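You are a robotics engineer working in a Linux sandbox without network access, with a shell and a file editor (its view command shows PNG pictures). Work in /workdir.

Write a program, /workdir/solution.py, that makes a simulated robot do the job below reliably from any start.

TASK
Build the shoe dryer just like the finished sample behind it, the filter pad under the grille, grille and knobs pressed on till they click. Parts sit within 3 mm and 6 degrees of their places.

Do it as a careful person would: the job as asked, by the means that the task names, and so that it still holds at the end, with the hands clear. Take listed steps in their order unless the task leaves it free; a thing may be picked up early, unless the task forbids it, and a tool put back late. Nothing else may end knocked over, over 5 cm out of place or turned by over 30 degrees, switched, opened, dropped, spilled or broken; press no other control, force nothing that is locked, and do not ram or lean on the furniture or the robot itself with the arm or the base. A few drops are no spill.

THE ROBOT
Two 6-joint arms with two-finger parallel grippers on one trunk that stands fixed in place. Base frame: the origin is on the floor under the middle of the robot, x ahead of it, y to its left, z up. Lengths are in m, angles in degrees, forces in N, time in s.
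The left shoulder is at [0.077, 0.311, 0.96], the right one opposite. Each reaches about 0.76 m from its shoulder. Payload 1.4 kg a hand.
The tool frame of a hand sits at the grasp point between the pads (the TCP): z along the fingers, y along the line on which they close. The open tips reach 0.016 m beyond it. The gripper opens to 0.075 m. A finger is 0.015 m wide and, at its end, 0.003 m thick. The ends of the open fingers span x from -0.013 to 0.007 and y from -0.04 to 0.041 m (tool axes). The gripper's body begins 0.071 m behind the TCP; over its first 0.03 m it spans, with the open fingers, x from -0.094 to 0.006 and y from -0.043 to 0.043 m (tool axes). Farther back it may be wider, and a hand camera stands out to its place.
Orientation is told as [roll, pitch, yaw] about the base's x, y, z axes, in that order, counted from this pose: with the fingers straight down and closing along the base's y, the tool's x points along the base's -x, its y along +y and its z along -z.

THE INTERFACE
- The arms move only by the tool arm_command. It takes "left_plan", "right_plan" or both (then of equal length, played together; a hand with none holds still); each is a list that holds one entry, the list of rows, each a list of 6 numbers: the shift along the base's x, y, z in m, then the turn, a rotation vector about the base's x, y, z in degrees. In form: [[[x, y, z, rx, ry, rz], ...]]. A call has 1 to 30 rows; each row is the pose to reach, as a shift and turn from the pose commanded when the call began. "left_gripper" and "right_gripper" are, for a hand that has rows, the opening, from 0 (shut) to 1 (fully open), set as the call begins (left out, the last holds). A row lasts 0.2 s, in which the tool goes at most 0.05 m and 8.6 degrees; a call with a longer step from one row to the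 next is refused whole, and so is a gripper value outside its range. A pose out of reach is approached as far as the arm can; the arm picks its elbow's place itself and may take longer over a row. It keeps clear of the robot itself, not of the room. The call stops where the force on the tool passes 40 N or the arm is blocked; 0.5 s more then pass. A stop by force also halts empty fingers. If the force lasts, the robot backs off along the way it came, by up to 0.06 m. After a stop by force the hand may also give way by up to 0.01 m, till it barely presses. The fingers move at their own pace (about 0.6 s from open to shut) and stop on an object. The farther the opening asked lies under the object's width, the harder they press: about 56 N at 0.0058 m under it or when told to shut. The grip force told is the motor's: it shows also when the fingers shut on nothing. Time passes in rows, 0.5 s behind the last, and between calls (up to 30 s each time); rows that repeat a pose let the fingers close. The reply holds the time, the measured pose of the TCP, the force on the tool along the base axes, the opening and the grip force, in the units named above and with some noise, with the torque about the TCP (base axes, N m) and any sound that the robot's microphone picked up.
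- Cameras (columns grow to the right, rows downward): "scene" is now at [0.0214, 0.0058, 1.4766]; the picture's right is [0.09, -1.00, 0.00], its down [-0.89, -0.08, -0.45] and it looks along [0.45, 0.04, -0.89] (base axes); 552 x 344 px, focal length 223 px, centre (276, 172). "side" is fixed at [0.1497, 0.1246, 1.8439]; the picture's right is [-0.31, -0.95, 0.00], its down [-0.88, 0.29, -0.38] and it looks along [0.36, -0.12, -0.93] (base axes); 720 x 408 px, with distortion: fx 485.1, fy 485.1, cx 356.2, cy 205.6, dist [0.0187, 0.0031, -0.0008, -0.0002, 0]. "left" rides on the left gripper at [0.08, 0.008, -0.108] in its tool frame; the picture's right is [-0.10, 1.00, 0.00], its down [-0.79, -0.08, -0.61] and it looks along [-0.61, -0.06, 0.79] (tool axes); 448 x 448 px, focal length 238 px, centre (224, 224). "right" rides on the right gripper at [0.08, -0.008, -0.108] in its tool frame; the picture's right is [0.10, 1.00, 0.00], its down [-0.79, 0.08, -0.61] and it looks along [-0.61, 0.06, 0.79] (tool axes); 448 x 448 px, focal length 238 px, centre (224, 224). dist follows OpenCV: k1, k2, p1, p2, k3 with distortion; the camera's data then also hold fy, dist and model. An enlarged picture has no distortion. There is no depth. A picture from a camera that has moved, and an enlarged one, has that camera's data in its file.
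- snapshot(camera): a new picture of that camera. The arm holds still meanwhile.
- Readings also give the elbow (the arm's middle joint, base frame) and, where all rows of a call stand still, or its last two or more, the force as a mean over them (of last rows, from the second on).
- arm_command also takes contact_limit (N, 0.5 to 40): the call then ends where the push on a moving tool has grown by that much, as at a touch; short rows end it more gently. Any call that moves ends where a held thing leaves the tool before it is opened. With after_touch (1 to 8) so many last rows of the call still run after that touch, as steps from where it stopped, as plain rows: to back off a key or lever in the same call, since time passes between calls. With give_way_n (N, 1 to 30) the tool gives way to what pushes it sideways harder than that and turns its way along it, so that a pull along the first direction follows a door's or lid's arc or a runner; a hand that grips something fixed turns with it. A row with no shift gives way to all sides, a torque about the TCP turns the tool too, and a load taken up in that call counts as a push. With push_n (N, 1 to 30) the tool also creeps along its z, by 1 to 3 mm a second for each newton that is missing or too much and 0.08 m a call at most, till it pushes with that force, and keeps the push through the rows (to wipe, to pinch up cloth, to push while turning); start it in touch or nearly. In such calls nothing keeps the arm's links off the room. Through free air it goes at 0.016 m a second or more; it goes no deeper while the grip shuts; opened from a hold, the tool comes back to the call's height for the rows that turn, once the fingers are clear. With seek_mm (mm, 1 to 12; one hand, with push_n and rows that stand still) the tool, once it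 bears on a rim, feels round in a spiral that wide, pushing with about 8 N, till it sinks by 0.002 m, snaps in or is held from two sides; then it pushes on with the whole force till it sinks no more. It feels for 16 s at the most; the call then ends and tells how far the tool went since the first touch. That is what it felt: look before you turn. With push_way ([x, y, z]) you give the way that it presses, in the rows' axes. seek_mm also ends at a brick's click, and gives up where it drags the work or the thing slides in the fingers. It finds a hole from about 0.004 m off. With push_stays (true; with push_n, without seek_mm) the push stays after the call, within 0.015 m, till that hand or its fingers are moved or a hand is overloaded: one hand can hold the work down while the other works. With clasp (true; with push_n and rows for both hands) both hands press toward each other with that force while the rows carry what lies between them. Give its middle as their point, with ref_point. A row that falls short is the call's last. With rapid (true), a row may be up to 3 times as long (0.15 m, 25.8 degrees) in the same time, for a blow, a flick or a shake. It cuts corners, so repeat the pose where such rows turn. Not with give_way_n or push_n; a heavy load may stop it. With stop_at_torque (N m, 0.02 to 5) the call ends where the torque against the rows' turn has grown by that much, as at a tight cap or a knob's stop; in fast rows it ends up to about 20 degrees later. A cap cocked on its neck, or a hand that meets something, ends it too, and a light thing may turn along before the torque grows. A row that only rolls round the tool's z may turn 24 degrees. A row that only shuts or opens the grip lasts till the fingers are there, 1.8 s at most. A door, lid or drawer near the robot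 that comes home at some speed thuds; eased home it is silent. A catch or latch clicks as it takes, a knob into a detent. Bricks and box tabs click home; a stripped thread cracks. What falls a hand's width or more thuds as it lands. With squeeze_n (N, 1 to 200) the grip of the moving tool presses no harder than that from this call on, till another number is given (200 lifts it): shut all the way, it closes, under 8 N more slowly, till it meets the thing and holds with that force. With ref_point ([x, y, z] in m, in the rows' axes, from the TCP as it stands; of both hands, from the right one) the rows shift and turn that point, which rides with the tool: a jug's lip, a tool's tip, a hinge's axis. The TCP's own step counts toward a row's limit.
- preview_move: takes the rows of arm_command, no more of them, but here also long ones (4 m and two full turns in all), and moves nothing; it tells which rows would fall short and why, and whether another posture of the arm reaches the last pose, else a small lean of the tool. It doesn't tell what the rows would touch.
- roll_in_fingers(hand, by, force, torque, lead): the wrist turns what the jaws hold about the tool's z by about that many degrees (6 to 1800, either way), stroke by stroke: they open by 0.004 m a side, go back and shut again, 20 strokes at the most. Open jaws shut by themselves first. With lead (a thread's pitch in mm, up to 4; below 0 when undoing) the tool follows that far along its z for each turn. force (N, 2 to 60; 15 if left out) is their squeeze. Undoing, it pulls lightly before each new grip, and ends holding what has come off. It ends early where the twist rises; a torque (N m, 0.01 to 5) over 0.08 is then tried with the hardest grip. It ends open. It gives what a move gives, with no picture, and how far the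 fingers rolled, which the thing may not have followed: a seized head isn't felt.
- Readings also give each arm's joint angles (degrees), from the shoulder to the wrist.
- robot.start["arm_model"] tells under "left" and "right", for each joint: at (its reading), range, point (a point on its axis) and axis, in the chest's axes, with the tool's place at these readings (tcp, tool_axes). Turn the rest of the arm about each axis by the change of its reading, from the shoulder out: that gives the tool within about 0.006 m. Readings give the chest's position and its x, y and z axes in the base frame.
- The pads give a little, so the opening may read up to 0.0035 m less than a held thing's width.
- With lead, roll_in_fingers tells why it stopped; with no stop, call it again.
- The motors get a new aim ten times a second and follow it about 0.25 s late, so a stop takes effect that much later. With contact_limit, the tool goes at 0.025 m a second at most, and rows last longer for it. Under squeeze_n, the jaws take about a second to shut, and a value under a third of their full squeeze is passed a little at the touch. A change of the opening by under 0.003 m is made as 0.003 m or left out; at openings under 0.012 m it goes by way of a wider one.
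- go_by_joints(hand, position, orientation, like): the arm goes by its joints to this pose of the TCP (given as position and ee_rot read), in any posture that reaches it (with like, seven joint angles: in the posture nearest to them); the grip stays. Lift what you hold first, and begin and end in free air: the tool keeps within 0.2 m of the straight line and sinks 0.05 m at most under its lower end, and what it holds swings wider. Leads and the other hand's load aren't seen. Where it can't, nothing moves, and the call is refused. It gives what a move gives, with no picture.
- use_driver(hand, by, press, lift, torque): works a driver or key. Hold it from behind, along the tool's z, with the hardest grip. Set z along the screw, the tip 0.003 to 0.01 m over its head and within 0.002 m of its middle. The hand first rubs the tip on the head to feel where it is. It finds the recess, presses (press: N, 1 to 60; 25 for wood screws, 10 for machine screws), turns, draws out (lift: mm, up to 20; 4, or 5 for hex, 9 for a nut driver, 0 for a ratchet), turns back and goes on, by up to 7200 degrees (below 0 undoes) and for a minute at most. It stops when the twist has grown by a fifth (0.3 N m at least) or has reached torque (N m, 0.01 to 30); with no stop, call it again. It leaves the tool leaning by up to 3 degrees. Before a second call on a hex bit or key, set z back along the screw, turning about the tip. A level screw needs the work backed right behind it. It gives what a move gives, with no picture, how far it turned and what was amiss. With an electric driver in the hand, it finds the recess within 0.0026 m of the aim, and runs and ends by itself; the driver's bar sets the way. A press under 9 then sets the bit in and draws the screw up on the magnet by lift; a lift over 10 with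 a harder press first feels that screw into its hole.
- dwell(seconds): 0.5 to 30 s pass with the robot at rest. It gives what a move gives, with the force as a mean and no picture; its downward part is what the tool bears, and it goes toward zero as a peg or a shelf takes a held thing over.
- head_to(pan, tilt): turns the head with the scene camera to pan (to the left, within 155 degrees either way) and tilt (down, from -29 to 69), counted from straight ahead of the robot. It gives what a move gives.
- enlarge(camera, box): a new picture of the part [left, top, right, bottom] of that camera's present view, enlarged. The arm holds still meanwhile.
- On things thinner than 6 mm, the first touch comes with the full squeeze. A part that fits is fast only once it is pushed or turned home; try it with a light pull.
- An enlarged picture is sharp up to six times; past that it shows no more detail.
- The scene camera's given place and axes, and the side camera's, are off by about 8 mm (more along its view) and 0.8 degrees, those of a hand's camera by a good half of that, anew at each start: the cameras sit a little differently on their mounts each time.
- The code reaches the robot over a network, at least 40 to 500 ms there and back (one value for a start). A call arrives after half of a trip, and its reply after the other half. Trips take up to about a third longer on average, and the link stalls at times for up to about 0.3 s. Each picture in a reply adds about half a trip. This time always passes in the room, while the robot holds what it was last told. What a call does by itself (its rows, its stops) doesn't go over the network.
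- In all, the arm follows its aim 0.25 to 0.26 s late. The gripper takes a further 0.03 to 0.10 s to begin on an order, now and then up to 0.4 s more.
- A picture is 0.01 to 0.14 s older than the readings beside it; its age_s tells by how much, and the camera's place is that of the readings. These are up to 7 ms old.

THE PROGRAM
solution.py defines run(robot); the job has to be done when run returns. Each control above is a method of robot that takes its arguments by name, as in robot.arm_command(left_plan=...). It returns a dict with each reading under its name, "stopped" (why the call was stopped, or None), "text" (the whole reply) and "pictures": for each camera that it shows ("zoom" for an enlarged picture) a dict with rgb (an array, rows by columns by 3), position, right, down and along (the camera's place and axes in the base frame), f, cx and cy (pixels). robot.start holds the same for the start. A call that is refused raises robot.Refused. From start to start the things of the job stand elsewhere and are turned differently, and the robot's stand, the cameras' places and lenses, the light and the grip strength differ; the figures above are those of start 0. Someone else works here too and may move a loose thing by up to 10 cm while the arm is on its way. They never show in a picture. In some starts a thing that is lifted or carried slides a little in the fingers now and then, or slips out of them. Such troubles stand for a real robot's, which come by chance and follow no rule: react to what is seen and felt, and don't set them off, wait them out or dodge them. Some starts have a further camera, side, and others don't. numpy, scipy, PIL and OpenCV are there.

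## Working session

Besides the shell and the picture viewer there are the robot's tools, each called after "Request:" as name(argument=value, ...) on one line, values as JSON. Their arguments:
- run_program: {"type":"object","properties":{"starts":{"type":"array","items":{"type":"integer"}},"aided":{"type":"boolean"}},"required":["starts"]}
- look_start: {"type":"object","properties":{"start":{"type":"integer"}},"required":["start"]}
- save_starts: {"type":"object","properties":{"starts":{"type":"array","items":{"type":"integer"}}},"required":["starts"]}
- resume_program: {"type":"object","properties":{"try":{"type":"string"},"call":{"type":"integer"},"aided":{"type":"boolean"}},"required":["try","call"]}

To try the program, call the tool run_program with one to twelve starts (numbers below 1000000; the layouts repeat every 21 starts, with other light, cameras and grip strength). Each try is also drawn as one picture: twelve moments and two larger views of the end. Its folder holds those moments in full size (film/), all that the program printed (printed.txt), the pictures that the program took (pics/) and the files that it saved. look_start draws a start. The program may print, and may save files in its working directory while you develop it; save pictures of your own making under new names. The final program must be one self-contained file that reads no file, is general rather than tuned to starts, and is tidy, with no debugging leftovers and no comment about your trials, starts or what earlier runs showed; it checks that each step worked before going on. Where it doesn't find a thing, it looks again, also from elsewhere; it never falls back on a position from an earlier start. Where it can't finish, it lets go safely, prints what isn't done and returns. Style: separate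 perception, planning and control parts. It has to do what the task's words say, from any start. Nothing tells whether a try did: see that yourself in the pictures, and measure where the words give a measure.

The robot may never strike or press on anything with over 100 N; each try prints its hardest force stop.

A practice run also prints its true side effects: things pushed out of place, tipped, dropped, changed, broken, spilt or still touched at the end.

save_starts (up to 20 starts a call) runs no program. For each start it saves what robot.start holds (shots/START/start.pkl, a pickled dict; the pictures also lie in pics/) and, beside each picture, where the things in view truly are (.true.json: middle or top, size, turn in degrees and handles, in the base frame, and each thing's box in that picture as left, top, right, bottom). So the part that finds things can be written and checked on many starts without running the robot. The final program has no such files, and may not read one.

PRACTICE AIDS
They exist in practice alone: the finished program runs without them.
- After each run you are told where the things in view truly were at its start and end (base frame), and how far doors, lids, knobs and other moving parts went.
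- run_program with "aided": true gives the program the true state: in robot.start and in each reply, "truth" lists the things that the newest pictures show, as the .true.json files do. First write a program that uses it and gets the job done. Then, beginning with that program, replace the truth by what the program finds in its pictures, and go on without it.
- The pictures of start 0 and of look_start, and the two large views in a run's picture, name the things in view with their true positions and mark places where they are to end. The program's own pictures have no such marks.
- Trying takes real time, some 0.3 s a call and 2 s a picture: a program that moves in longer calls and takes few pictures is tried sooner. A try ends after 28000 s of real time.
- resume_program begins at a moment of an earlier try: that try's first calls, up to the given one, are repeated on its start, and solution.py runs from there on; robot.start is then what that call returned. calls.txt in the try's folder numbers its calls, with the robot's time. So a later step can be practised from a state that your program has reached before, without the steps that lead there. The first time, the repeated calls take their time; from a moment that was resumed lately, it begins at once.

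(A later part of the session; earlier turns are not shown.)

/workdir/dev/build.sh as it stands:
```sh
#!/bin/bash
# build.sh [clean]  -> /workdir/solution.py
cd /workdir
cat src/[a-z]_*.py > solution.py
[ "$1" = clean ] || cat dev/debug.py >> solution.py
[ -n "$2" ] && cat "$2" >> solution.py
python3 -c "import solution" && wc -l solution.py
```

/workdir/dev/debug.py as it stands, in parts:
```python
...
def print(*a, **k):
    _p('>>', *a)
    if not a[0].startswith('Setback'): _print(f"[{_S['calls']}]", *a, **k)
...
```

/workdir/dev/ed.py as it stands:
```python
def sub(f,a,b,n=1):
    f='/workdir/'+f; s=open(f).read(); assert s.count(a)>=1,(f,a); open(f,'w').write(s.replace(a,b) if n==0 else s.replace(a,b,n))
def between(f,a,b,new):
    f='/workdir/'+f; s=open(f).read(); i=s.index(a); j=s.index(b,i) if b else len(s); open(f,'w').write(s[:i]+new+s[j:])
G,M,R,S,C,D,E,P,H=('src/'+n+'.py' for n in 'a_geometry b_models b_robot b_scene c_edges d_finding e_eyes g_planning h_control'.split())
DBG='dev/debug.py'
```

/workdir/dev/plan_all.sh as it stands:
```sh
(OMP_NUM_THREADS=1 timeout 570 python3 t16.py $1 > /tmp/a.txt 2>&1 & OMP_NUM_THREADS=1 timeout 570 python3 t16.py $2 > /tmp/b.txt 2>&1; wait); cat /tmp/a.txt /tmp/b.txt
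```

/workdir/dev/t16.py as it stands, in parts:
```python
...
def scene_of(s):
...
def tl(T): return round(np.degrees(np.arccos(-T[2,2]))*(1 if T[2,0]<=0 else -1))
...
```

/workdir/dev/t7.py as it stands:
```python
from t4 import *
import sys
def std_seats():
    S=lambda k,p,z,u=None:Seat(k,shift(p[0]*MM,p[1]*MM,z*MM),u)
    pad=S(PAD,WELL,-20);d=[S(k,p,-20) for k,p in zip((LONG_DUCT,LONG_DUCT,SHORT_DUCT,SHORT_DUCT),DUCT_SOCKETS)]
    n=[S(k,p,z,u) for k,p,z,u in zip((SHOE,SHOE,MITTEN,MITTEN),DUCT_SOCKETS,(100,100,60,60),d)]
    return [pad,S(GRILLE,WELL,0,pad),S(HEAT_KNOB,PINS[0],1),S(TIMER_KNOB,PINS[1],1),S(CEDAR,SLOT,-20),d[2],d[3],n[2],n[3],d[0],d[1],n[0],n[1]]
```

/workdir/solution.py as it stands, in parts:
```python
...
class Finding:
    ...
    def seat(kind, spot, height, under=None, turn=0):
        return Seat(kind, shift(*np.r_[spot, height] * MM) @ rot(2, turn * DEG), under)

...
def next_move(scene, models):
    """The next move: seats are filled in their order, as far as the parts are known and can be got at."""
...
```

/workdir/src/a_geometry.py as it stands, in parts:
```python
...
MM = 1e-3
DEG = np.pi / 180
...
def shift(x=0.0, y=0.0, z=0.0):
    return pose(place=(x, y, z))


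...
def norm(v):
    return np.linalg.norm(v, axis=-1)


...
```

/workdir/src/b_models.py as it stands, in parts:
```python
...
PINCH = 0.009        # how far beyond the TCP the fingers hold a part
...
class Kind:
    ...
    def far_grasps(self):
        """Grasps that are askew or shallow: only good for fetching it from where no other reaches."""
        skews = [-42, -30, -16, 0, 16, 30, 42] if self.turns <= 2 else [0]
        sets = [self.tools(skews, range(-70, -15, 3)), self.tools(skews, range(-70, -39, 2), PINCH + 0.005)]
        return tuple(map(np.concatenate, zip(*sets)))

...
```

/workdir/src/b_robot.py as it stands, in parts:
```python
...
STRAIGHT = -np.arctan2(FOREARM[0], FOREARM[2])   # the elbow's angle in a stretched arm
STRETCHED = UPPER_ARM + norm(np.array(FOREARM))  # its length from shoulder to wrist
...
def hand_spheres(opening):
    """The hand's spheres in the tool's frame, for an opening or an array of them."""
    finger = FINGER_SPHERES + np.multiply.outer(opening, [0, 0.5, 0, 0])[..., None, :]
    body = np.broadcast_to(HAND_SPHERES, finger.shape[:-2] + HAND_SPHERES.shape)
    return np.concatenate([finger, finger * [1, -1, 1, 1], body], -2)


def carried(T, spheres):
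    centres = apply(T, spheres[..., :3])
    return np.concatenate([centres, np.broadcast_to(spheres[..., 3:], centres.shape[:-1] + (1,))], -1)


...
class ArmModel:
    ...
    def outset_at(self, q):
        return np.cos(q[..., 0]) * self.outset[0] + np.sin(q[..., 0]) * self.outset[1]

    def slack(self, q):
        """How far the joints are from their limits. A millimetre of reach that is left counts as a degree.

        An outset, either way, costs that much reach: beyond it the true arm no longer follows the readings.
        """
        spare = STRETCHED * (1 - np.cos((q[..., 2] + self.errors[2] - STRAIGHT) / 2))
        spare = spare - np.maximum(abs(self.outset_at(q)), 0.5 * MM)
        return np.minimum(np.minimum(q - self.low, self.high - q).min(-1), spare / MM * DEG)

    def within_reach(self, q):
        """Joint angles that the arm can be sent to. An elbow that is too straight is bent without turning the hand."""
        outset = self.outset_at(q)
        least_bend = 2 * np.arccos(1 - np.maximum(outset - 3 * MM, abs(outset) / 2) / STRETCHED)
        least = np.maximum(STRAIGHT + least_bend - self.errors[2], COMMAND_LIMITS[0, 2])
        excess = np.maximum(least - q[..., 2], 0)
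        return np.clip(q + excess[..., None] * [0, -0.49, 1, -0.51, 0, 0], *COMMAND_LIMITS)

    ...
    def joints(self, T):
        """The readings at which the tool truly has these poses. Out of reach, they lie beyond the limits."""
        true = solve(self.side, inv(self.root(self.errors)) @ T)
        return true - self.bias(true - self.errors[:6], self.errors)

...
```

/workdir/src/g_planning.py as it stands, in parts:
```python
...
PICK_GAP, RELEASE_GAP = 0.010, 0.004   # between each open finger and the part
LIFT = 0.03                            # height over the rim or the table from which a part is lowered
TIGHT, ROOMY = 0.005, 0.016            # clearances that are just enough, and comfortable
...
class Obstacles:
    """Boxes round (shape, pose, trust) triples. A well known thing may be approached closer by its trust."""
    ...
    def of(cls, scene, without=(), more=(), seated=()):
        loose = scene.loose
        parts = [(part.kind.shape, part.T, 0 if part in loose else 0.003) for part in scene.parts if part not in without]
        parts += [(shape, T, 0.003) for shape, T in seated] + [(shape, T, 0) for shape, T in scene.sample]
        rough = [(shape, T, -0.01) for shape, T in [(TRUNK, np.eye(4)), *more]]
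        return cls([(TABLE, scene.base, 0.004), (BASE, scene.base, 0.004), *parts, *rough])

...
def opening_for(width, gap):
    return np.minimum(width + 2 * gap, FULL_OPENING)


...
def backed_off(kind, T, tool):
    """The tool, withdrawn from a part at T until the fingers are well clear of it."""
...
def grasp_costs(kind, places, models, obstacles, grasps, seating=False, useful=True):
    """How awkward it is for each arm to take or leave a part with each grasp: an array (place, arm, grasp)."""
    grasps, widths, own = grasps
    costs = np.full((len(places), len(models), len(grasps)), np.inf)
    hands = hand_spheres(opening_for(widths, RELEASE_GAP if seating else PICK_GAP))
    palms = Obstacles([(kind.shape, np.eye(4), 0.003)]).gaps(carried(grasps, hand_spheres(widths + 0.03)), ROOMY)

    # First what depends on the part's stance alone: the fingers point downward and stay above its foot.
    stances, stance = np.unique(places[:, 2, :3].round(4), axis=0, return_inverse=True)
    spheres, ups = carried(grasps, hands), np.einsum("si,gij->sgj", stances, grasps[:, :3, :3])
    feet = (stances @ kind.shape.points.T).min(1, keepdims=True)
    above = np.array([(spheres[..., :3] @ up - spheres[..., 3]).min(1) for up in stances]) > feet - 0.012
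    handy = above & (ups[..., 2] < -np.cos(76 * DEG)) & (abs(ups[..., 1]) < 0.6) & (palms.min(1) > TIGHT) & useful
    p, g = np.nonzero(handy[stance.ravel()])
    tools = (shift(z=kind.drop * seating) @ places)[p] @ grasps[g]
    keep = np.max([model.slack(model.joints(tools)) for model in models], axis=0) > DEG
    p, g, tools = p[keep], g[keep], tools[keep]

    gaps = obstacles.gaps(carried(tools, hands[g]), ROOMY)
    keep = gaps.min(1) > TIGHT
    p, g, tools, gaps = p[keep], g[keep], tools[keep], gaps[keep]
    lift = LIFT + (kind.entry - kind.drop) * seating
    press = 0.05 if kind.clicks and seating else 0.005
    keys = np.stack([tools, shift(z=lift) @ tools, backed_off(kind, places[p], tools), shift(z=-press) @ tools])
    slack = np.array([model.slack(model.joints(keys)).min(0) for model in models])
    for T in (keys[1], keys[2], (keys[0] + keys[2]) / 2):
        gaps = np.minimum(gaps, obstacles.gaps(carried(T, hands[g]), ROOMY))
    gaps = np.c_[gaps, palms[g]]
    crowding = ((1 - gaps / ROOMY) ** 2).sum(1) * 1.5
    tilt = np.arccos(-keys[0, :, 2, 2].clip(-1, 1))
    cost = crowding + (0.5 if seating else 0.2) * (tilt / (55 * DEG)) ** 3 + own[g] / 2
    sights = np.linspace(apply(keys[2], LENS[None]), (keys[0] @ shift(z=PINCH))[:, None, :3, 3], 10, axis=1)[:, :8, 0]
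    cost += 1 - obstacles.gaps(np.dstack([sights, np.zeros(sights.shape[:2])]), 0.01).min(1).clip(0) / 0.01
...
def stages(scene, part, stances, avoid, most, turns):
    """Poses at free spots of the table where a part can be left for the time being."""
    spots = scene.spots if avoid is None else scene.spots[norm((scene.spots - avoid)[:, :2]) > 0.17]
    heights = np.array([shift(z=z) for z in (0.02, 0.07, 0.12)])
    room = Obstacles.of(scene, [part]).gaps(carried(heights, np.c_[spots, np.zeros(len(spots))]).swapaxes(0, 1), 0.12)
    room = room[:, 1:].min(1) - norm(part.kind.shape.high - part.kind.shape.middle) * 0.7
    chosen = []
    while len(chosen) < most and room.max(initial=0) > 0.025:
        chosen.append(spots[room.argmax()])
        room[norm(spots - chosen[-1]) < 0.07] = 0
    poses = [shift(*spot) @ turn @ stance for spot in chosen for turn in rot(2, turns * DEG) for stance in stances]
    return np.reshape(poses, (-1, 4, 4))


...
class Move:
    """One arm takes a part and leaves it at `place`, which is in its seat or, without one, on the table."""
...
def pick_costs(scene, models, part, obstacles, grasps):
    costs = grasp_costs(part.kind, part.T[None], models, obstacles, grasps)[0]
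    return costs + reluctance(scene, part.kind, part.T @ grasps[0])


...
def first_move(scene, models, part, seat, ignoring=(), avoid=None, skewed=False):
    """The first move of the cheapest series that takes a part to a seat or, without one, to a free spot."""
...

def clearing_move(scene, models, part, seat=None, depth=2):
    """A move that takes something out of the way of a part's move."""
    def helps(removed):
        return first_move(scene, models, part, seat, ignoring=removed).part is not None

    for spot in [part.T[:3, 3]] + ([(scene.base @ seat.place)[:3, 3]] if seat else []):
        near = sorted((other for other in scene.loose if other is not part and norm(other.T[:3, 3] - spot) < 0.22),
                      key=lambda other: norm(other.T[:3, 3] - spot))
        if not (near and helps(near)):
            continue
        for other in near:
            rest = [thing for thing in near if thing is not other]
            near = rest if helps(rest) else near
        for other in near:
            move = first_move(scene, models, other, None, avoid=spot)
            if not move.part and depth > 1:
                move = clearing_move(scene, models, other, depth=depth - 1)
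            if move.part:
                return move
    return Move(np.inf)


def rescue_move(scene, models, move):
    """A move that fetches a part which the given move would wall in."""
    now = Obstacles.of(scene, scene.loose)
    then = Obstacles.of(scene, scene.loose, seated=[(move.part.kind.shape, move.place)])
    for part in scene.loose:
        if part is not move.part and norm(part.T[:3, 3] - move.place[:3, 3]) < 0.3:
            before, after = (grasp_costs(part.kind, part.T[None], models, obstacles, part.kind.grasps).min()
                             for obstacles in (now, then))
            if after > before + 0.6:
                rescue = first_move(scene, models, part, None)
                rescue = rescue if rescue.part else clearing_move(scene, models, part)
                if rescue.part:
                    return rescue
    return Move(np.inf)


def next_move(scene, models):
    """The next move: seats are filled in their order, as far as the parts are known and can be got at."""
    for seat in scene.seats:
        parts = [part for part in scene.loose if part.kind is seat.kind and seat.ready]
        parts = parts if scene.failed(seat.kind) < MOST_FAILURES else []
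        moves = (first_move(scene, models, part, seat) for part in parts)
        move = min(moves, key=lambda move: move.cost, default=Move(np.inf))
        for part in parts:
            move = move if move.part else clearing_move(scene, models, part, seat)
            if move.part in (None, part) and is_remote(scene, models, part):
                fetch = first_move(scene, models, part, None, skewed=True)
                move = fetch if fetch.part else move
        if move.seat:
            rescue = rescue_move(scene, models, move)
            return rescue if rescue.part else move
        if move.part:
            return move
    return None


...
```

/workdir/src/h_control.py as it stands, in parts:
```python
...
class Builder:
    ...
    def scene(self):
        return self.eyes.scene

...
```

```bash
cd /workdir/dev && cat > e1.py <<'EOF'
from ed import *
between(P,'def rescue_move','def next_move','''def rescue_move(scene, models, move):
    """A move that fetches a part which the given move would wall in."""
    def cost(part, obstacles, grasps):
        return grasp_costs(part.kind, part.T[None], models, obstacles, grasps).min()

    now = Obstacles.of(scene, scene.loose)
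    then = Obstacles.of(scene, scene.loose, seated=[(move.part.kind.shape, move.place)])
    for part in scene.loose:
        if part is not move.part and norm(part.T[:3, 3] - move.place[:3, 3]) < 0.3:
            skewed = cost(part, now, part.kind.grasps) == np.inf
            grasps = part.kind.far_grasps if skewed else part.kind.grasps
            if cost(part, then, grasps) > cost(part, now, grasps) + 0.6:
                rescue = first_move(scene, models, part, None, skewed=skewed)
                rescue = rescue if rescue.part else clearing_move(scene, models, part, skewed=skewed)
                if rescue.part:
                    return rescue
    return Move(np.inf)


''')
sub(P,'def clearing_move(scene, models, part, seat=None, depth=2):','def clearing_move(scene, models, part, seat=None, skewed=False, depth=2):')
sub(P,'first_move(scene, models, part, seat, ignoring=removed).part','first_move(scene, models, part, seat, ignoring=removed, skewed=skewed).part')
EOF
python3 e1.py && ./build.sh && C=-17.5 bash plan_all.sh "1 14" "2"; C=-12.5 bash plan_all.sh "1 14" "2"
```

```text
2697 solution.py
1 13 37s 20 padR*:4.5/20>20 padR:1.9/35>35 griR:2.8/35>35 heaR:2.4/40>40 timR:1.4/-5>-5 cedR:1.1/20>20 shoR:1.3/40>40 shoR*:2.2/25>25 shoR:1.1/30>30 mitL*:2.2/15>15 mitR:1.2/35>35 mitR*:2.4/20>20 mitR:1.4/35>35 lonR*~:6.8/70>70[6] lonR:1.4/45>45 lonR:1.5/40>40 shoR*:2.5/0>0 shoR:1.5/50>50 shoL*:2.7/50>50 shoR:1.4/45>45
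14 13 22s 18 padR:2.8/50>50 griL:4.3/35>35 heaL*:3.7/5>5 heaR:2.3/35>35 timR:1.9/30>30 cedR:2.3/40>40 shoR:1.7/55>55 mitR:2.1/55>55 lonL:1.7/55>55 shoL*~:4.3/70>70[6] lonR*:1.0/20>20 shoL*:3.2/15>15 shoR:2.2/60>60 mitL*:2.9/25>25 mitR:1.8/50>50 lonR:2.2/65>65 shoL:2.2/55>55 STUCK ['shoe nozzle']
2 13 38s 18 padR:1.8/15>15 griR:1.9/20>20 shoR*~:4.9/40>40[7] heaR:1.6/25>25 timR:1.4/0>0 cedR:1.1/10>10 shoR:1.1/25>25 shoR:1.1/30>30 mitR*:2.1/0>0 mitR:1.1/30>30 lonL*:1.0/25>25 mitL*:2.5/20>20 mitR:1.3/25>25 lonR:1.3/40>40 lonR:1.5/35>35 shoR:1.4/45>45 shoL*:2.3/0>0 shoR:1.3/40>40
1 13 35s 19 padR:4.0/25>25 griR:2.3/30>30 heaR:2.4/40>40 timR:1.4/0>0 cedR:1.1/15>15 shoR:1.2/35>35 shoR*:2.1/20>20 shoR:1.1/30>30 mitL*:2.2/10>10 mitR:1.2/35>35 mitR*:2.4/15>15 mitR:1.4/35>35 lonR*~:4.3/70>70 lonR:1.3/40>40 lonR:1.8/50>50 shoR*:2.4/0>0 shoR:1.4/45>45 shoL*:2.6/50>50 shoR:1.3/40>40
14 13 22s 17 padR:2.3/50>50 griL:4.0/35>35 heaL:3.2/45>45 timR:1.8/30>30 cedR:2.0/40>40 shoR:1.7/50>50 shoL*~:4.4/67>67[6] lonR*:1.0/20>20 shoR:1.4/45>45 mitL*:2.7/20>20 mitR:1.7/55>55 mitR*~:2.0/46>46 mitR:1.7/50>50 lonL:1.6/50>50 lonR:2.2/65>65 shoL:1.8/55>55 STUCK ['shoe nozzle']
2 13 47s 19 padR:1.7/15>15 shoR*:4.0/40>40[6] griR:1.9/15>15 heaR:1.5/20>20 timR:1.4/0>0 cedR:1.1/10>10 shoR:1.1/25>25 shoR:1.1/30>30 mitR*:2.1/0>0 mitR:1.1/30>30 lonL*:1.0/20>20 mitL*:2.3/20>20 mitR:1.3/25>25 lonR:1.2/35>35 lonR:1.5/35>35 shoR*:2.4/0>0 shoR:1.4/45>45 shoL*:2.2/0>0 shoR:1.2/35>35
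```

```bash
cd /workdir/dev && cat > t65.py <<'EOF'
from t16 import *
s=int(sys.argv[1])
sc,M=scene_of(s)
for p in sc.parts: print(p.kind.name,p.T[:2,3].round(2),end='; ')
print()
p=[p for p in sc.parts if norm(p.T[:2,3]-[.79,-.23])<.02][0]
for nm,ob in (('all',Obstacles.of(sc,[p])),('none',Obstacles.of(sc,sc.loose))):
    for gn,G in (('proper',p.kind.grasps),('far',p.kind.far_grasps)):
        c=pick_costs(sc,M,p,ob,G)
        tools=p.T@G[0]
        keys=np.stack([tools,shift(z=LIFT)@tools,backed_off(p.kind,p.T[None].repeat(len(tools),0),tools),shift(z=-.005)@tools])
        sl=np.array([m.slack(m.joints(keys)).min(0) for m in M])/DEG
        gaps=ob.gaps(carried(tools,hand_spheres(opening_for(G[1],PICK_GAP))),ROOMY)
        print(nm,gn,np.round(c.min(1),1))
        if gn=='far':
          for i in np.argsort(-sl[1])[:40]:
            if tools[i,2,2]<-np.cos(76*DEG): print('   ',tl(tools[i]),round(sl[1][i],1),round(gaps[i].min()*1e3,1),gaps[i].argmin(),round(np.degrees(np.arctan2(tools[i,1,2],tools[i,0,2]))),round(G[1][i]*1e3),tools[i,:3,3].round(3), round(c[1,i],1))
EOF
C=-12.5 python3 t65.py 14 | head -70
```

```text
long duct [0.53 0.26]; long duct [ 0.49 -0.12]; short duct [0.76 0.15]; short duct [ 0.47 -0.05]; shoe nozzle [ 0.79 -0.23]; shoe nozzle [0.56 0.14]; mitten nozzle [0.58 0.38]; mitten nozzle [ 0.69 -0.26]; filter pad [ 0.47 -0.19]; cedar block [ 0.54 -0.35]; filter grille [0.46 0.04]; heat knob [0.52 0.33]; timer knob [ 0.53 -0.42]; 
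all proper [inf inf]
all far [inf inf]
    70 21.2 -18.2 0 4 54 [ 0.76 -0.25  0.78] inf
    68 17.5 -12.8 0 4 54 [ 0.76 -0.25  0.78] inf
    70 16.4 -19.9 0 4 54 [ 0.76 -0.25  0.78] inf
    70 15.3 -18.2 0 18 46 [ 0.76 -0.25  0.78] inf
    66 13.4 -7.4 0 4 54 [ 0.76 -0.25  0.78] inf
    68 11.7 -12.8 0 18 46 [ 0.76 -0.25  0.78] inf
    67 10.7 -12.1 0 4 54 [ 0.76 -0.25  0.78] inf
    70 10.7 -19.9 0 18 46 [ 0.76 -0.25  0.78] inf
    64 8.8 -2.0 0 4 54 [ 0.76 -0.25  0.78] inf
    66 7.6 -7.4 0 18 46 [ 0.76 -0.25  0.78] inf
    67 5.2 -12.1 0 18 46 [ 0.76 -0.25  0.78] inf
    64 4.2 -4.2 0 4 54 [ 0.76 -0.25  0.78] inf
    62 3.9 3.4 0 4 54 [ 0.76 -0.25  0.79] inf
    64 3.2 -2.0 0 18 46 [ 0.76 -0.25  0.78] inf
    70 1.3 -25.2 0 4 60 [ 0.78 -0.24  0.78] inf
    64 -1.2 -4.2 0 18 46 [ 0.76 -0.25  0.78] inf
    60 -1.4 8.9 0 4 54 [ 0.76 -0.25  0.79] inf
    62 -1.6 3.4 0 18 46 [ 0.76 -0.25  0.79] inf
    70 -2.1 -20.2 0 -14 58 [ 0.77 -0.24  0.78] inf
    68 -2.3 -19.8 0 4 60 [ 0.78 -0.24  0.78] inf
    61 -3.2 3.8 0 4 54 [ 0.76 -0.25  0.78] inf
    70 -3.6 -26.9 0 4 60 [ 0.78 -0.23  0.77] inf
    70 -3.8 -25.2 0 -8 67 [ 0.78 -0.23  0.78] inf
    70 -3.8 -25.2 0 18 50 [ 0.78 -0.24  0.78] inf
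    70 -5.6 -18.2 0 34 34 [ 0.76 -0.25  0.78] inf
    68 -5.7 -14.8 0 -14 58 [ 0.77 -0.24  0.78] inf
    66 -6.4 -14.4 0 4 60 [ 0.78 -0.24  0.78] inf
    70 -6.6 -21.9 0 -14 58 [ 0.78 -0.24  0.78] inf
    60 -6.8 8.9 0 18 46 [ 0.76 -0.25  0.79] inf
    58 -7.2 14.4 0 4 54 [ 0.76 -0.25  0.79] inf
    68 -7.3 -19.8 0 -8 67 [ 0.78 -0.23  0.78] inf
    68 -7.4 -19.8 0 18 50 [ 0.78 -0.24  0.78] inf
    70 -8.5 -26.9 0 -8 67 [ 0.78 -0.23  0.77] inf
    61 -8.5 3.8 0 18 46 [ 0.76 -0.25  0.78] inf
    70 -8.5 -26.9 0 18 50 [ 0.78 -0.24  0.77] inf
    70 -9.0 -19.2 0 -72 60 [ 0.77 -0.22  0.78] inf
    68 -9.1 -13.8 0 -72 60 [ 0.77 -0.22  0.78] inf
    70 -9.1 -20.9 0 -72 60 [ 0.78 -0.22  0.78] inf
    70 -9.1 -19.2 0 -56 47 [ 0.77 -0.22  0.78] inf
    66 -9.1 -8.4 0 -72 60 [ 0.77 -0.22  0.78] inf
none proper [inf inf]
none far [inf inf]
    70 21.2 -18.2 0 4 54 [ 0.76 -0.25  0.78] inf
    68 17.5 -12.8 0 4 54 [ 0.76 -0.25  0.78] inf
    70 16.4 -19.9 0 4 54 [ 0.76 -0.25  0.78] inf
    70 15.3 -18.2 0 18 46 [ 0.76 -0.25  0.78] inf
    66 13.4 -7.4 0 4 54 [ 0.76 -0.25  0.78] inf
    68 11.7 -12.8 0 18 46 [ 0.76 -0.25  0.78] inf
    67 10.7 -12.1 0 4 54 [ 0.76 -0.25  0.78] inf
    70 10.7 -19.9 0 18 46 [ 0.76 -0.25  0.78] inf
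    64 8.8 -2.0 0 4 54 [ 0.76 -0.25  0.78] inf
    66 7.6 -7.4 0 18 46 [ 0.76 -0.25  0.78] inf
    67 5.2 -12.1 0 18 46 [ 0.76 -0.25  0.78] inf
    64 4.2 -4.2 0 4 54 [ 0.76 -0.25  0.78] inf
    62 3.9 3.4 0 4 54 [ 0.76 -0.25  0.79] inf
    64 3.2 -2.0 0 18 46 [ 0.76 -0.25  0.78] inf
    70 1.3 -25.2 0 4 60 [ 0.78 -0.24  0.78] inf
    64 -1.2 -4.2 0 18 46 [ 0.76 -0.25  0.78] inf
    60 -1.4 8.9 0 4 54 [ 0.76 -0.25  0.79] inf
    62 -1.6 3.4 0 18 46 [ 0.76 -0.25  0.79] inf
    70 -2.1 -20.2 0 -14 58 [ 0.77 -0.24  0.78] inf
    68 -2.3 -19.8 0 4 60 [ 0.78 -0.24  0.78] inf
    61 -3.2 3.8 0 4 54 [ 0.76 -0.25  0.78] inf
    70 -3.6 -26.9 0 4 60 [ 0.78 -0.23  0.77] inf
    70 -3.8 -25.2 0 -8 67 [ 0.78 -0.23  0.78] inf
    70 -3.8 -25.2 0 18 50 [ 0.78 -0.24  0.78] inf
    70 -5.6 -18.2 0 34 34 [ 0.76 -0.25  0.78] inf
```

```bash
cd /workdir/dev && cat > e1.py <<'EOF'
from ed import *
between(R,'    def slack(self, q):','    def within_reach','''    def slack(self, q, caution=1.0):
        """How far the joints are from their limits. A millimetre of reach that is left counts as a degree.

        An outset, either way, costs that much reach: beyond it the true arm no longer follows the readings.
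        With less caution, the hand may fall short by the rest.
        """
        spare = STRETCHED * (1 - np.cos((q[..., 2] + self.errors[2] - STRAIGHT) / 2))
        spare = spare - np.maximum(caution * abs(self.outset_at(q)), 0.5 * MM)
        return np.minimum(np.minimum(q - self.low, self.high - q).min(-1), spare / MM * DEG)

''')
sub(P,'''    grasps, widths, own = grasps
''','''    caution = 0.5 if grasps is kind.far_grasps else 1.0
    grasps, widths, own = grasps
''')
sub(P,'model.slack(model.joints(tools)) for','model.slack(model.joints(tools), caution) for')
sub(P,'model.slack(model.joints(keys)).min(0)','model.slack(model.joints(keys), caution).min(0)')
sub(M,'range(-70, -39, 2), PINCH + 0.005','range(-68, -44), PINCH + 0.005')
EOF
python3 e1.py && ./build.sh && C=-17.5 bash plan_all.sh "14" "1"; C=-12.5 bash plan_all.sh "14" "2"; C=17.5 bash plan_all.sh "14" "1 2"
```

```text
2699 solution.py
14 13 34s 30 padR:2.8/50>50 griL:4.3/35>35 heaL*:3.7/5>5 heaR:2.3/35>35 timR:1.9/30>30 cedR:2.3/40>40 shoR:1.7/55>55 shoL*~:4.8/67>67[-3] lonR*:1.0/20>20 shoR:1.5/50>50 mitL*:3.1/25>25 mitR:2.1/55>55 lonR*:1.0/15>15 lonR*:1.0/15>15 lonR*:1.0/15>15 lonR*:1.0/15>15 lonR*:1.0/15>15 lonR*:1.0/15>15 lonR*:1.0/15>15 lonR*:1.0/15>15 lonR*:1.0/15>15 lonR*:1.0/15>15 lonR*:1.0/15>15 lonR*:1.0/15>15 lonR*:1.0/15>15 lonR*:1.0/15>15 lonR*:1.0/15>15 lonR*:1.0/15>15 lonR*:1.0/15>15 lonR*:1.0/15>15
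1 13 38s 20 padR*:4.5/20>20 padR:1.9/35>35 griR:2.8/35>35 heaR:2.4/40>40 timR:1.4/-5>-5 cedR:1.1/20>20 shoR:1.3/40>40 shoR*:2.2/25>25 shoR:1.1/30>30 mitL*:2.2/15>15 mitR:1.2/35>35 mitR*:2.4/20>20 mitR:1.4/35>35 lonR*~:4.6/70>70[-0] lonR:1.4/45>45 lonR:1.8/50>50 shoR*:2.5/0>0 shoR:1.5/50>50 shoL*:2.7/50>50 shoR:1.4/45>45
14 13 32s 19 padR:2.3/50>50 griL:4.0/35>35 heaL:3.2/45>45 timR:1.8/30>30 cedR:2.0/40>40 shoR:1.7/50>50 shoL*~:3.8/67>67[6] lonR*:1.0/20>20 shoR:1.4/45>45 mitL*:2.7/20>20 mitR:1.7/55>55 mitR*~:2.0/43>43 mitR:1.7/50>50 lonL:1.6/50>50 lonR:2.2/65>65 shoL:1.8/55>55 shoR*~:7.2/60>60[-1] shoL*:4.2/0>0 shoL:3.2/60>60
2 13 45s 19 padR:1.7/15>15 shoR*:4.0/40>40[6] griR:1.9/15>15 heaR:1.5/20>20 timR:1.4/0>0 cedR:1.1/10>10 shoR:1.1/25>25 shoR:1.1/30>30 mitR*:2.1/0>0 mitR:1.1/30>30 lonL*:1.0/20>20 mitL*:2.3/20>20 mitR:1.3/25>25 lonR:1.2/35>35 lonR:1.5/35>35 shoR*:2.4/0>0 shoR:1.4/45>45 shoL*:2.2/0>0 shoR:1.2/35>35
14 13 31s 18 padR:2.2/45>45 griL:3.5/30>30 heaL:2.9/45>45 timR:1.7/25>25 cedR:1.6/35>35 shoR:1.5/50>50 lonR*:1.0/10>10 shoL*:4.6/65>65 shoR:1.3/40>40 mitL*:2.6/15>15 mitR:1.6/50>50 mitR:2.1/45>45 lonL:1.5/50>50 lonR:2.0/60>60 shoL:1.7/50>50 shoR*~:3.4/58>58[4] shoL*:3.5/0>0 shoL:2.5/55>55
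1 13 38s 18 padR:3.1/20>20 griR:1.9/0>0 heaR:2.1/35>35 timR:1.3/0>0 cedR:1.1/15>15 shoR:1.2/30>30 shoR*:2.1/20>20 shoR:1.1/25>25 mitR:1.5/30>30 mitL*:2.3/0>0 mitR:1.3/30>30 lonR:1.3/35>35 lonR*:4.3/70>70 lonR:1.5/35>35 shoR*:2.4/0>0 shoR:1.4/45>45 shoL*:2.5/45>45 shoR:1.3/35>35
2 13 33s 17 padR:1.5/10>10 shoR*:2.2/40>40 griR:1.7/10>10 heaR:1.5/20>20 timR:1.3/0>0 cedR:1.1/5>5 shoR:1.0/20>20 shoR:1.1/25>25 mitR:1.4/-40>-40 lonL*:1.0/15>15 mitL*:2.3/20>20 mitR:1.2/20>20 lonR:1.2/35>35 lonR:1.4/30>30 shoR:1.3/40>40 shoL*:2.2/0>0 shoR:1.2/30>30
```

```bash
cd /workdir/dev && cat ../src/b_scene.py && cat > t66.py <<'EOF'
from t16 import *
import solution as S
s=int(sys.argv[1])
sc,M=scene_of(s)
for nm in ('rescue_move','clearing_move'):
    def wrap(f,nm=nm):
        def g(*a,**k):
            r=f(*a,**k)
            if r.part: print('   ',nm,'for',(a[2].part.kind.name if nm=='rescue_move' else a[2].kind.name),k,'->',r.part.kind.name,r.part.T[:2,3].round(2),r.place[:2,3].round(2))
            return r
        return g
    setattr(S,nm,wrap(getattr(S,nm)))
for n in range(16):
    m=next_move(sc,M)
    print(n,m.part.kind.name,bool(m.seat),m.part.T[:2,3].round(2),m.place[:2,3].round(2))
    m.part.T=m.place
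    if m.seat: m.seat.part=m.part
EOF
C=-17.5 python3 t66.py 14
```

```text
@dataclass(eq=False)
class Part:
    kind: Kind
    T: np.ndarray
    doubtful: bool = False   # it has to be looked at closely before it is planned with
    unseen: int = 0          # how often a hand's camera has failed to see it


@dataclass(eq=False)
class Seat:
    kind: Kind
    place: np.ndarray      # in the base's frame
    under: "Seat" = None   # the seat that has to be filled first
    part: Part = None

    @property
    def ready(self):
        return self.part is None and (self.under is None or self.under.part is not None)


def is_seated(kind, T, goal):
    """A part can't lie under its seat: where it seems to, it has been placed too far along the line of sight."""
    above = T[2, 3] - goal[2, 3]
    return above < 0.0027 and is_near(T, goal, 0.004 + min(max(-above, 0), 0.004), 6, kind.turns > 2)


def is_over(base, point, margin=0.0):
    return (abs(apply(inv(base), point[None])[0, :2]) < BASE.high[:2] + margin).all()


TABLE = Shape(sharp=[cuboid(3000, 3000, -BASE_HEIGHT - 100, -BASE_HEIGHT)])
PLINTH = Shape(sharp=[cuboid(282, 156, -BASE_HEIGHT - 70, -BASE_HEIGHT)])
FINISHED = Shape(sharp=[cuboid(250, 124, -BASE_HEIGHT, 20), cuboid(230, 50, 20, 150, y=20)])
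WORK_AREA = rect(1.16, 0.48, -BASE_HEIGHT * MM)   # in the base's frame


@dataclass
class Scene:
    """What is known of the table."""
    base: np.ndarray
    sample: list = field(default_factory=list)   # (shape, pose) pairs
    seats: list = field(default_factory=list)
    parts: list = field(default_factory=list)    # all that are not in a hand
    spots: list = field(default_factory=list)    # places on the table that are known to bear a part
    phantoms: list = field(default_factory=list)   # (shape, pose) of what was taken for a part and wasn't one
    failures: list = field(default_factory=list)   # of each failed move: the kind, and the tool's poses at both ends

    @property
    def level(self):
        return self.base[2, 3] - BASE_HEIGHT * MM

    @property
    def loose(self):
        return [part for part in self.parts if all(seat.part is not part for seat in self.seats)]

    @property
    def open_seats(self):
        return [seat for seat in self.seats if seat.part is None]

    @property
    def work_points(self):
        x, y = np.mgrid[-0.5:0.51:0.025, -0.2:0.21:0.025].reshape(2, -1)
        return apply(self.base, np.c_[x, y, np.full(len(x), -0.04)])

    def failed(self, kind):
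        return sum(other is kind for other, *_ in self.failures)

    def home(self, seat, T):
        """The pose of a part in its seat that is turned most like T."""
        return most_like(T, self.base @ seat.place @ seat.kind.twins)

    def sunk(self, part):
        """How far a part reaches into the base."""
        lowest = min(apply(part.T, part.kind.shape.points), key=lambda point: point[2])
        return max(self.base[2, 3] - lowest[2], 0) * is_over(self.base, lowest)

    def remove(self, part):
        self.parts.remove(part)
        for seat in self.seats:
            if seat.part is part:
                seat.part = None

    def dismiss(self, part):
        """Takes note that there is no such part."""
        self.remove(part)
        self.phantoms.append((part.kind.shape, part.T))

    def missing(self):
        """The kinds of the parts that are needed and whose whereabouts aren't known."""
        return list((Counter(seat.kind for seat in self.seats) - Counter(part.kind for part in self.parts)).elements())

    def things(self, without=()):
        parts = [(part.kind.shape, part.T) for part in self.parts if part not in without]
        return [(BASE, self.base), *parts, *self.sample]


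0 filter pad True [ 0.5 -0.2] [0.6 0.1]
1 filter grille True [0.5 0. ] [0.6 0.1]
2 heat knob False [0.5 0.3] [0.5 0.1]
3 heat knob True [0.5 0.1] [ 0.6 -0.1]
4 timer knob True [ 0.5 -0.4] [ 0.6 -0.1]
5 cedar block True [ 0.5 -0.3] [ 0.6 -0. ]
6 short duct True [ 0.5 -0.1] [ 0.7 -0.1]
7 short duct False [0.8 0.1] [ 0.5 -0. ]
8 long duct False [ 0.5 -0.1] [ 0.5 -0.2]
9 short duct True [ 0.5 -0. ] [ 0.7 -0.1]
10 mitten nozzle False [0.6 0.4] [0.5 0.1]
11 mitten nozzle True [0.5 0.1] [ 0.7 -0.1]
12 long duct False [ 0.5 -0.2] [ 0.5 -0.2]
13 long duct False [ 0.5 -0.2] [ 0.5 -0.2]
14 long duct False [ 0.5 -0.2] [ 0.5 -0.2]
15 long duct False [ 0.5 -0.2] [ 0.5 -0.2]
```

```bash
cd /workdir/dev && cat > e1.py <<'EOF'
from ed import *
between(P,'def rescue_move','def next_move','''def rescue_move(scene, models, move):
    """A move that fetches a part which the given move would wall in."""
    def cost(kind, T, obstacles, skewed):
        return grasp_costs(kind, T[None], models, obstacles, kind.far_grasps if skewed else kind.grasps).min()

    now = Obstacles.of(scene, scene.loose)
    then = Obstacles.of(scene, scene.loose, seated=[(move.part.kind.shape, move.place)])
    for part in scene.loose:
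        if part is move.part or norm(part.T[:3, 3] - move.place[:3, 3]) > 0.3:
            continue
        skewed = cost(part.kind, part.T, now, False) == np.inf
        before, after = (cost(part.kind, part.T, obstacles, skewed) for obstacles in (now, then))
        if after > before + 0.6:
            rescue = first_move(scene, models, part, None, skewed=skewed)
            if rescue.part and cost(part.kind, rescue.place, then, skewed) > after - 0.3:
                continue
            rescue = rescue if rescue.part else clearing_move(scene, models, part, skewed=skewed)
            if rescue.part:
                return rescue
    return Move(np.inf)


''')
sub(P,'''    """Poses at free spots of the table where a part can be left for the time being."""
    spots = scene.spots if avoid is None else scene.spots[norm((scene.spots - avoid)[:, :2]) > 0.17]
''','''    """Poses at free spots of the table where a part can be left for the time being, farther from `avoid` than now."""
    spots = scene.spots
    if avoid is not None:
        spots = spots[norm((spots - avoid)[:, :2]) > max(norm((part.T[:3, 3] - avoid)[:2]) + 0.04, 0.17)]
''')
EOF
python3 e1.py && ./build.sh && C=-17.5 bash plan_all.sh "14 0 3 4 5 6 7 8 9 10" "11 12 13 15 16 17 18 19 1 2" | awk '{printf "%s %s %s %s", $1,$2,$3,$4; for(i=5;i<=NF;i++) if ($i ~ /~|STUCK|NOROUTE|\[|\]/) printf " %s",$i; print ""}'
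```

```text
2704 solution.py
14 13 18s 18 shoL*~:4.8/67>67[-3] STUCK ['shoe nozzle']
0 13 22s 16
3 13 35s 17 cedL*~:3.8/61>61[2]
4 13 33s 17 mitL*~:2.8/52>52
5 13 22s 19
6 13 33s 17
7 13 22s 18
8 13 38s 15
9 13 27s 17 mitL*~:3.5/40>40[7] shoR*~:3.9/58>58[3]
10 13 37s 19 shoR*~:3.0/46>46[1]
11 13 27s 18 cedR*~:6.3/58>58[-4] mitR*~:3.7/55>55
12 13 24s 19 mitL*~:3.5/61>61[6]
13 13 23s 16
15 13 33s 15
16 13 31s 15
17 13 38s 16
18 13 38s 18
19 13 21s 14
1 13 35s 20 lonR*~:4.6/70>70[-0]
2 13 35s 18 shoR*~:4.1/40>40[7]
```

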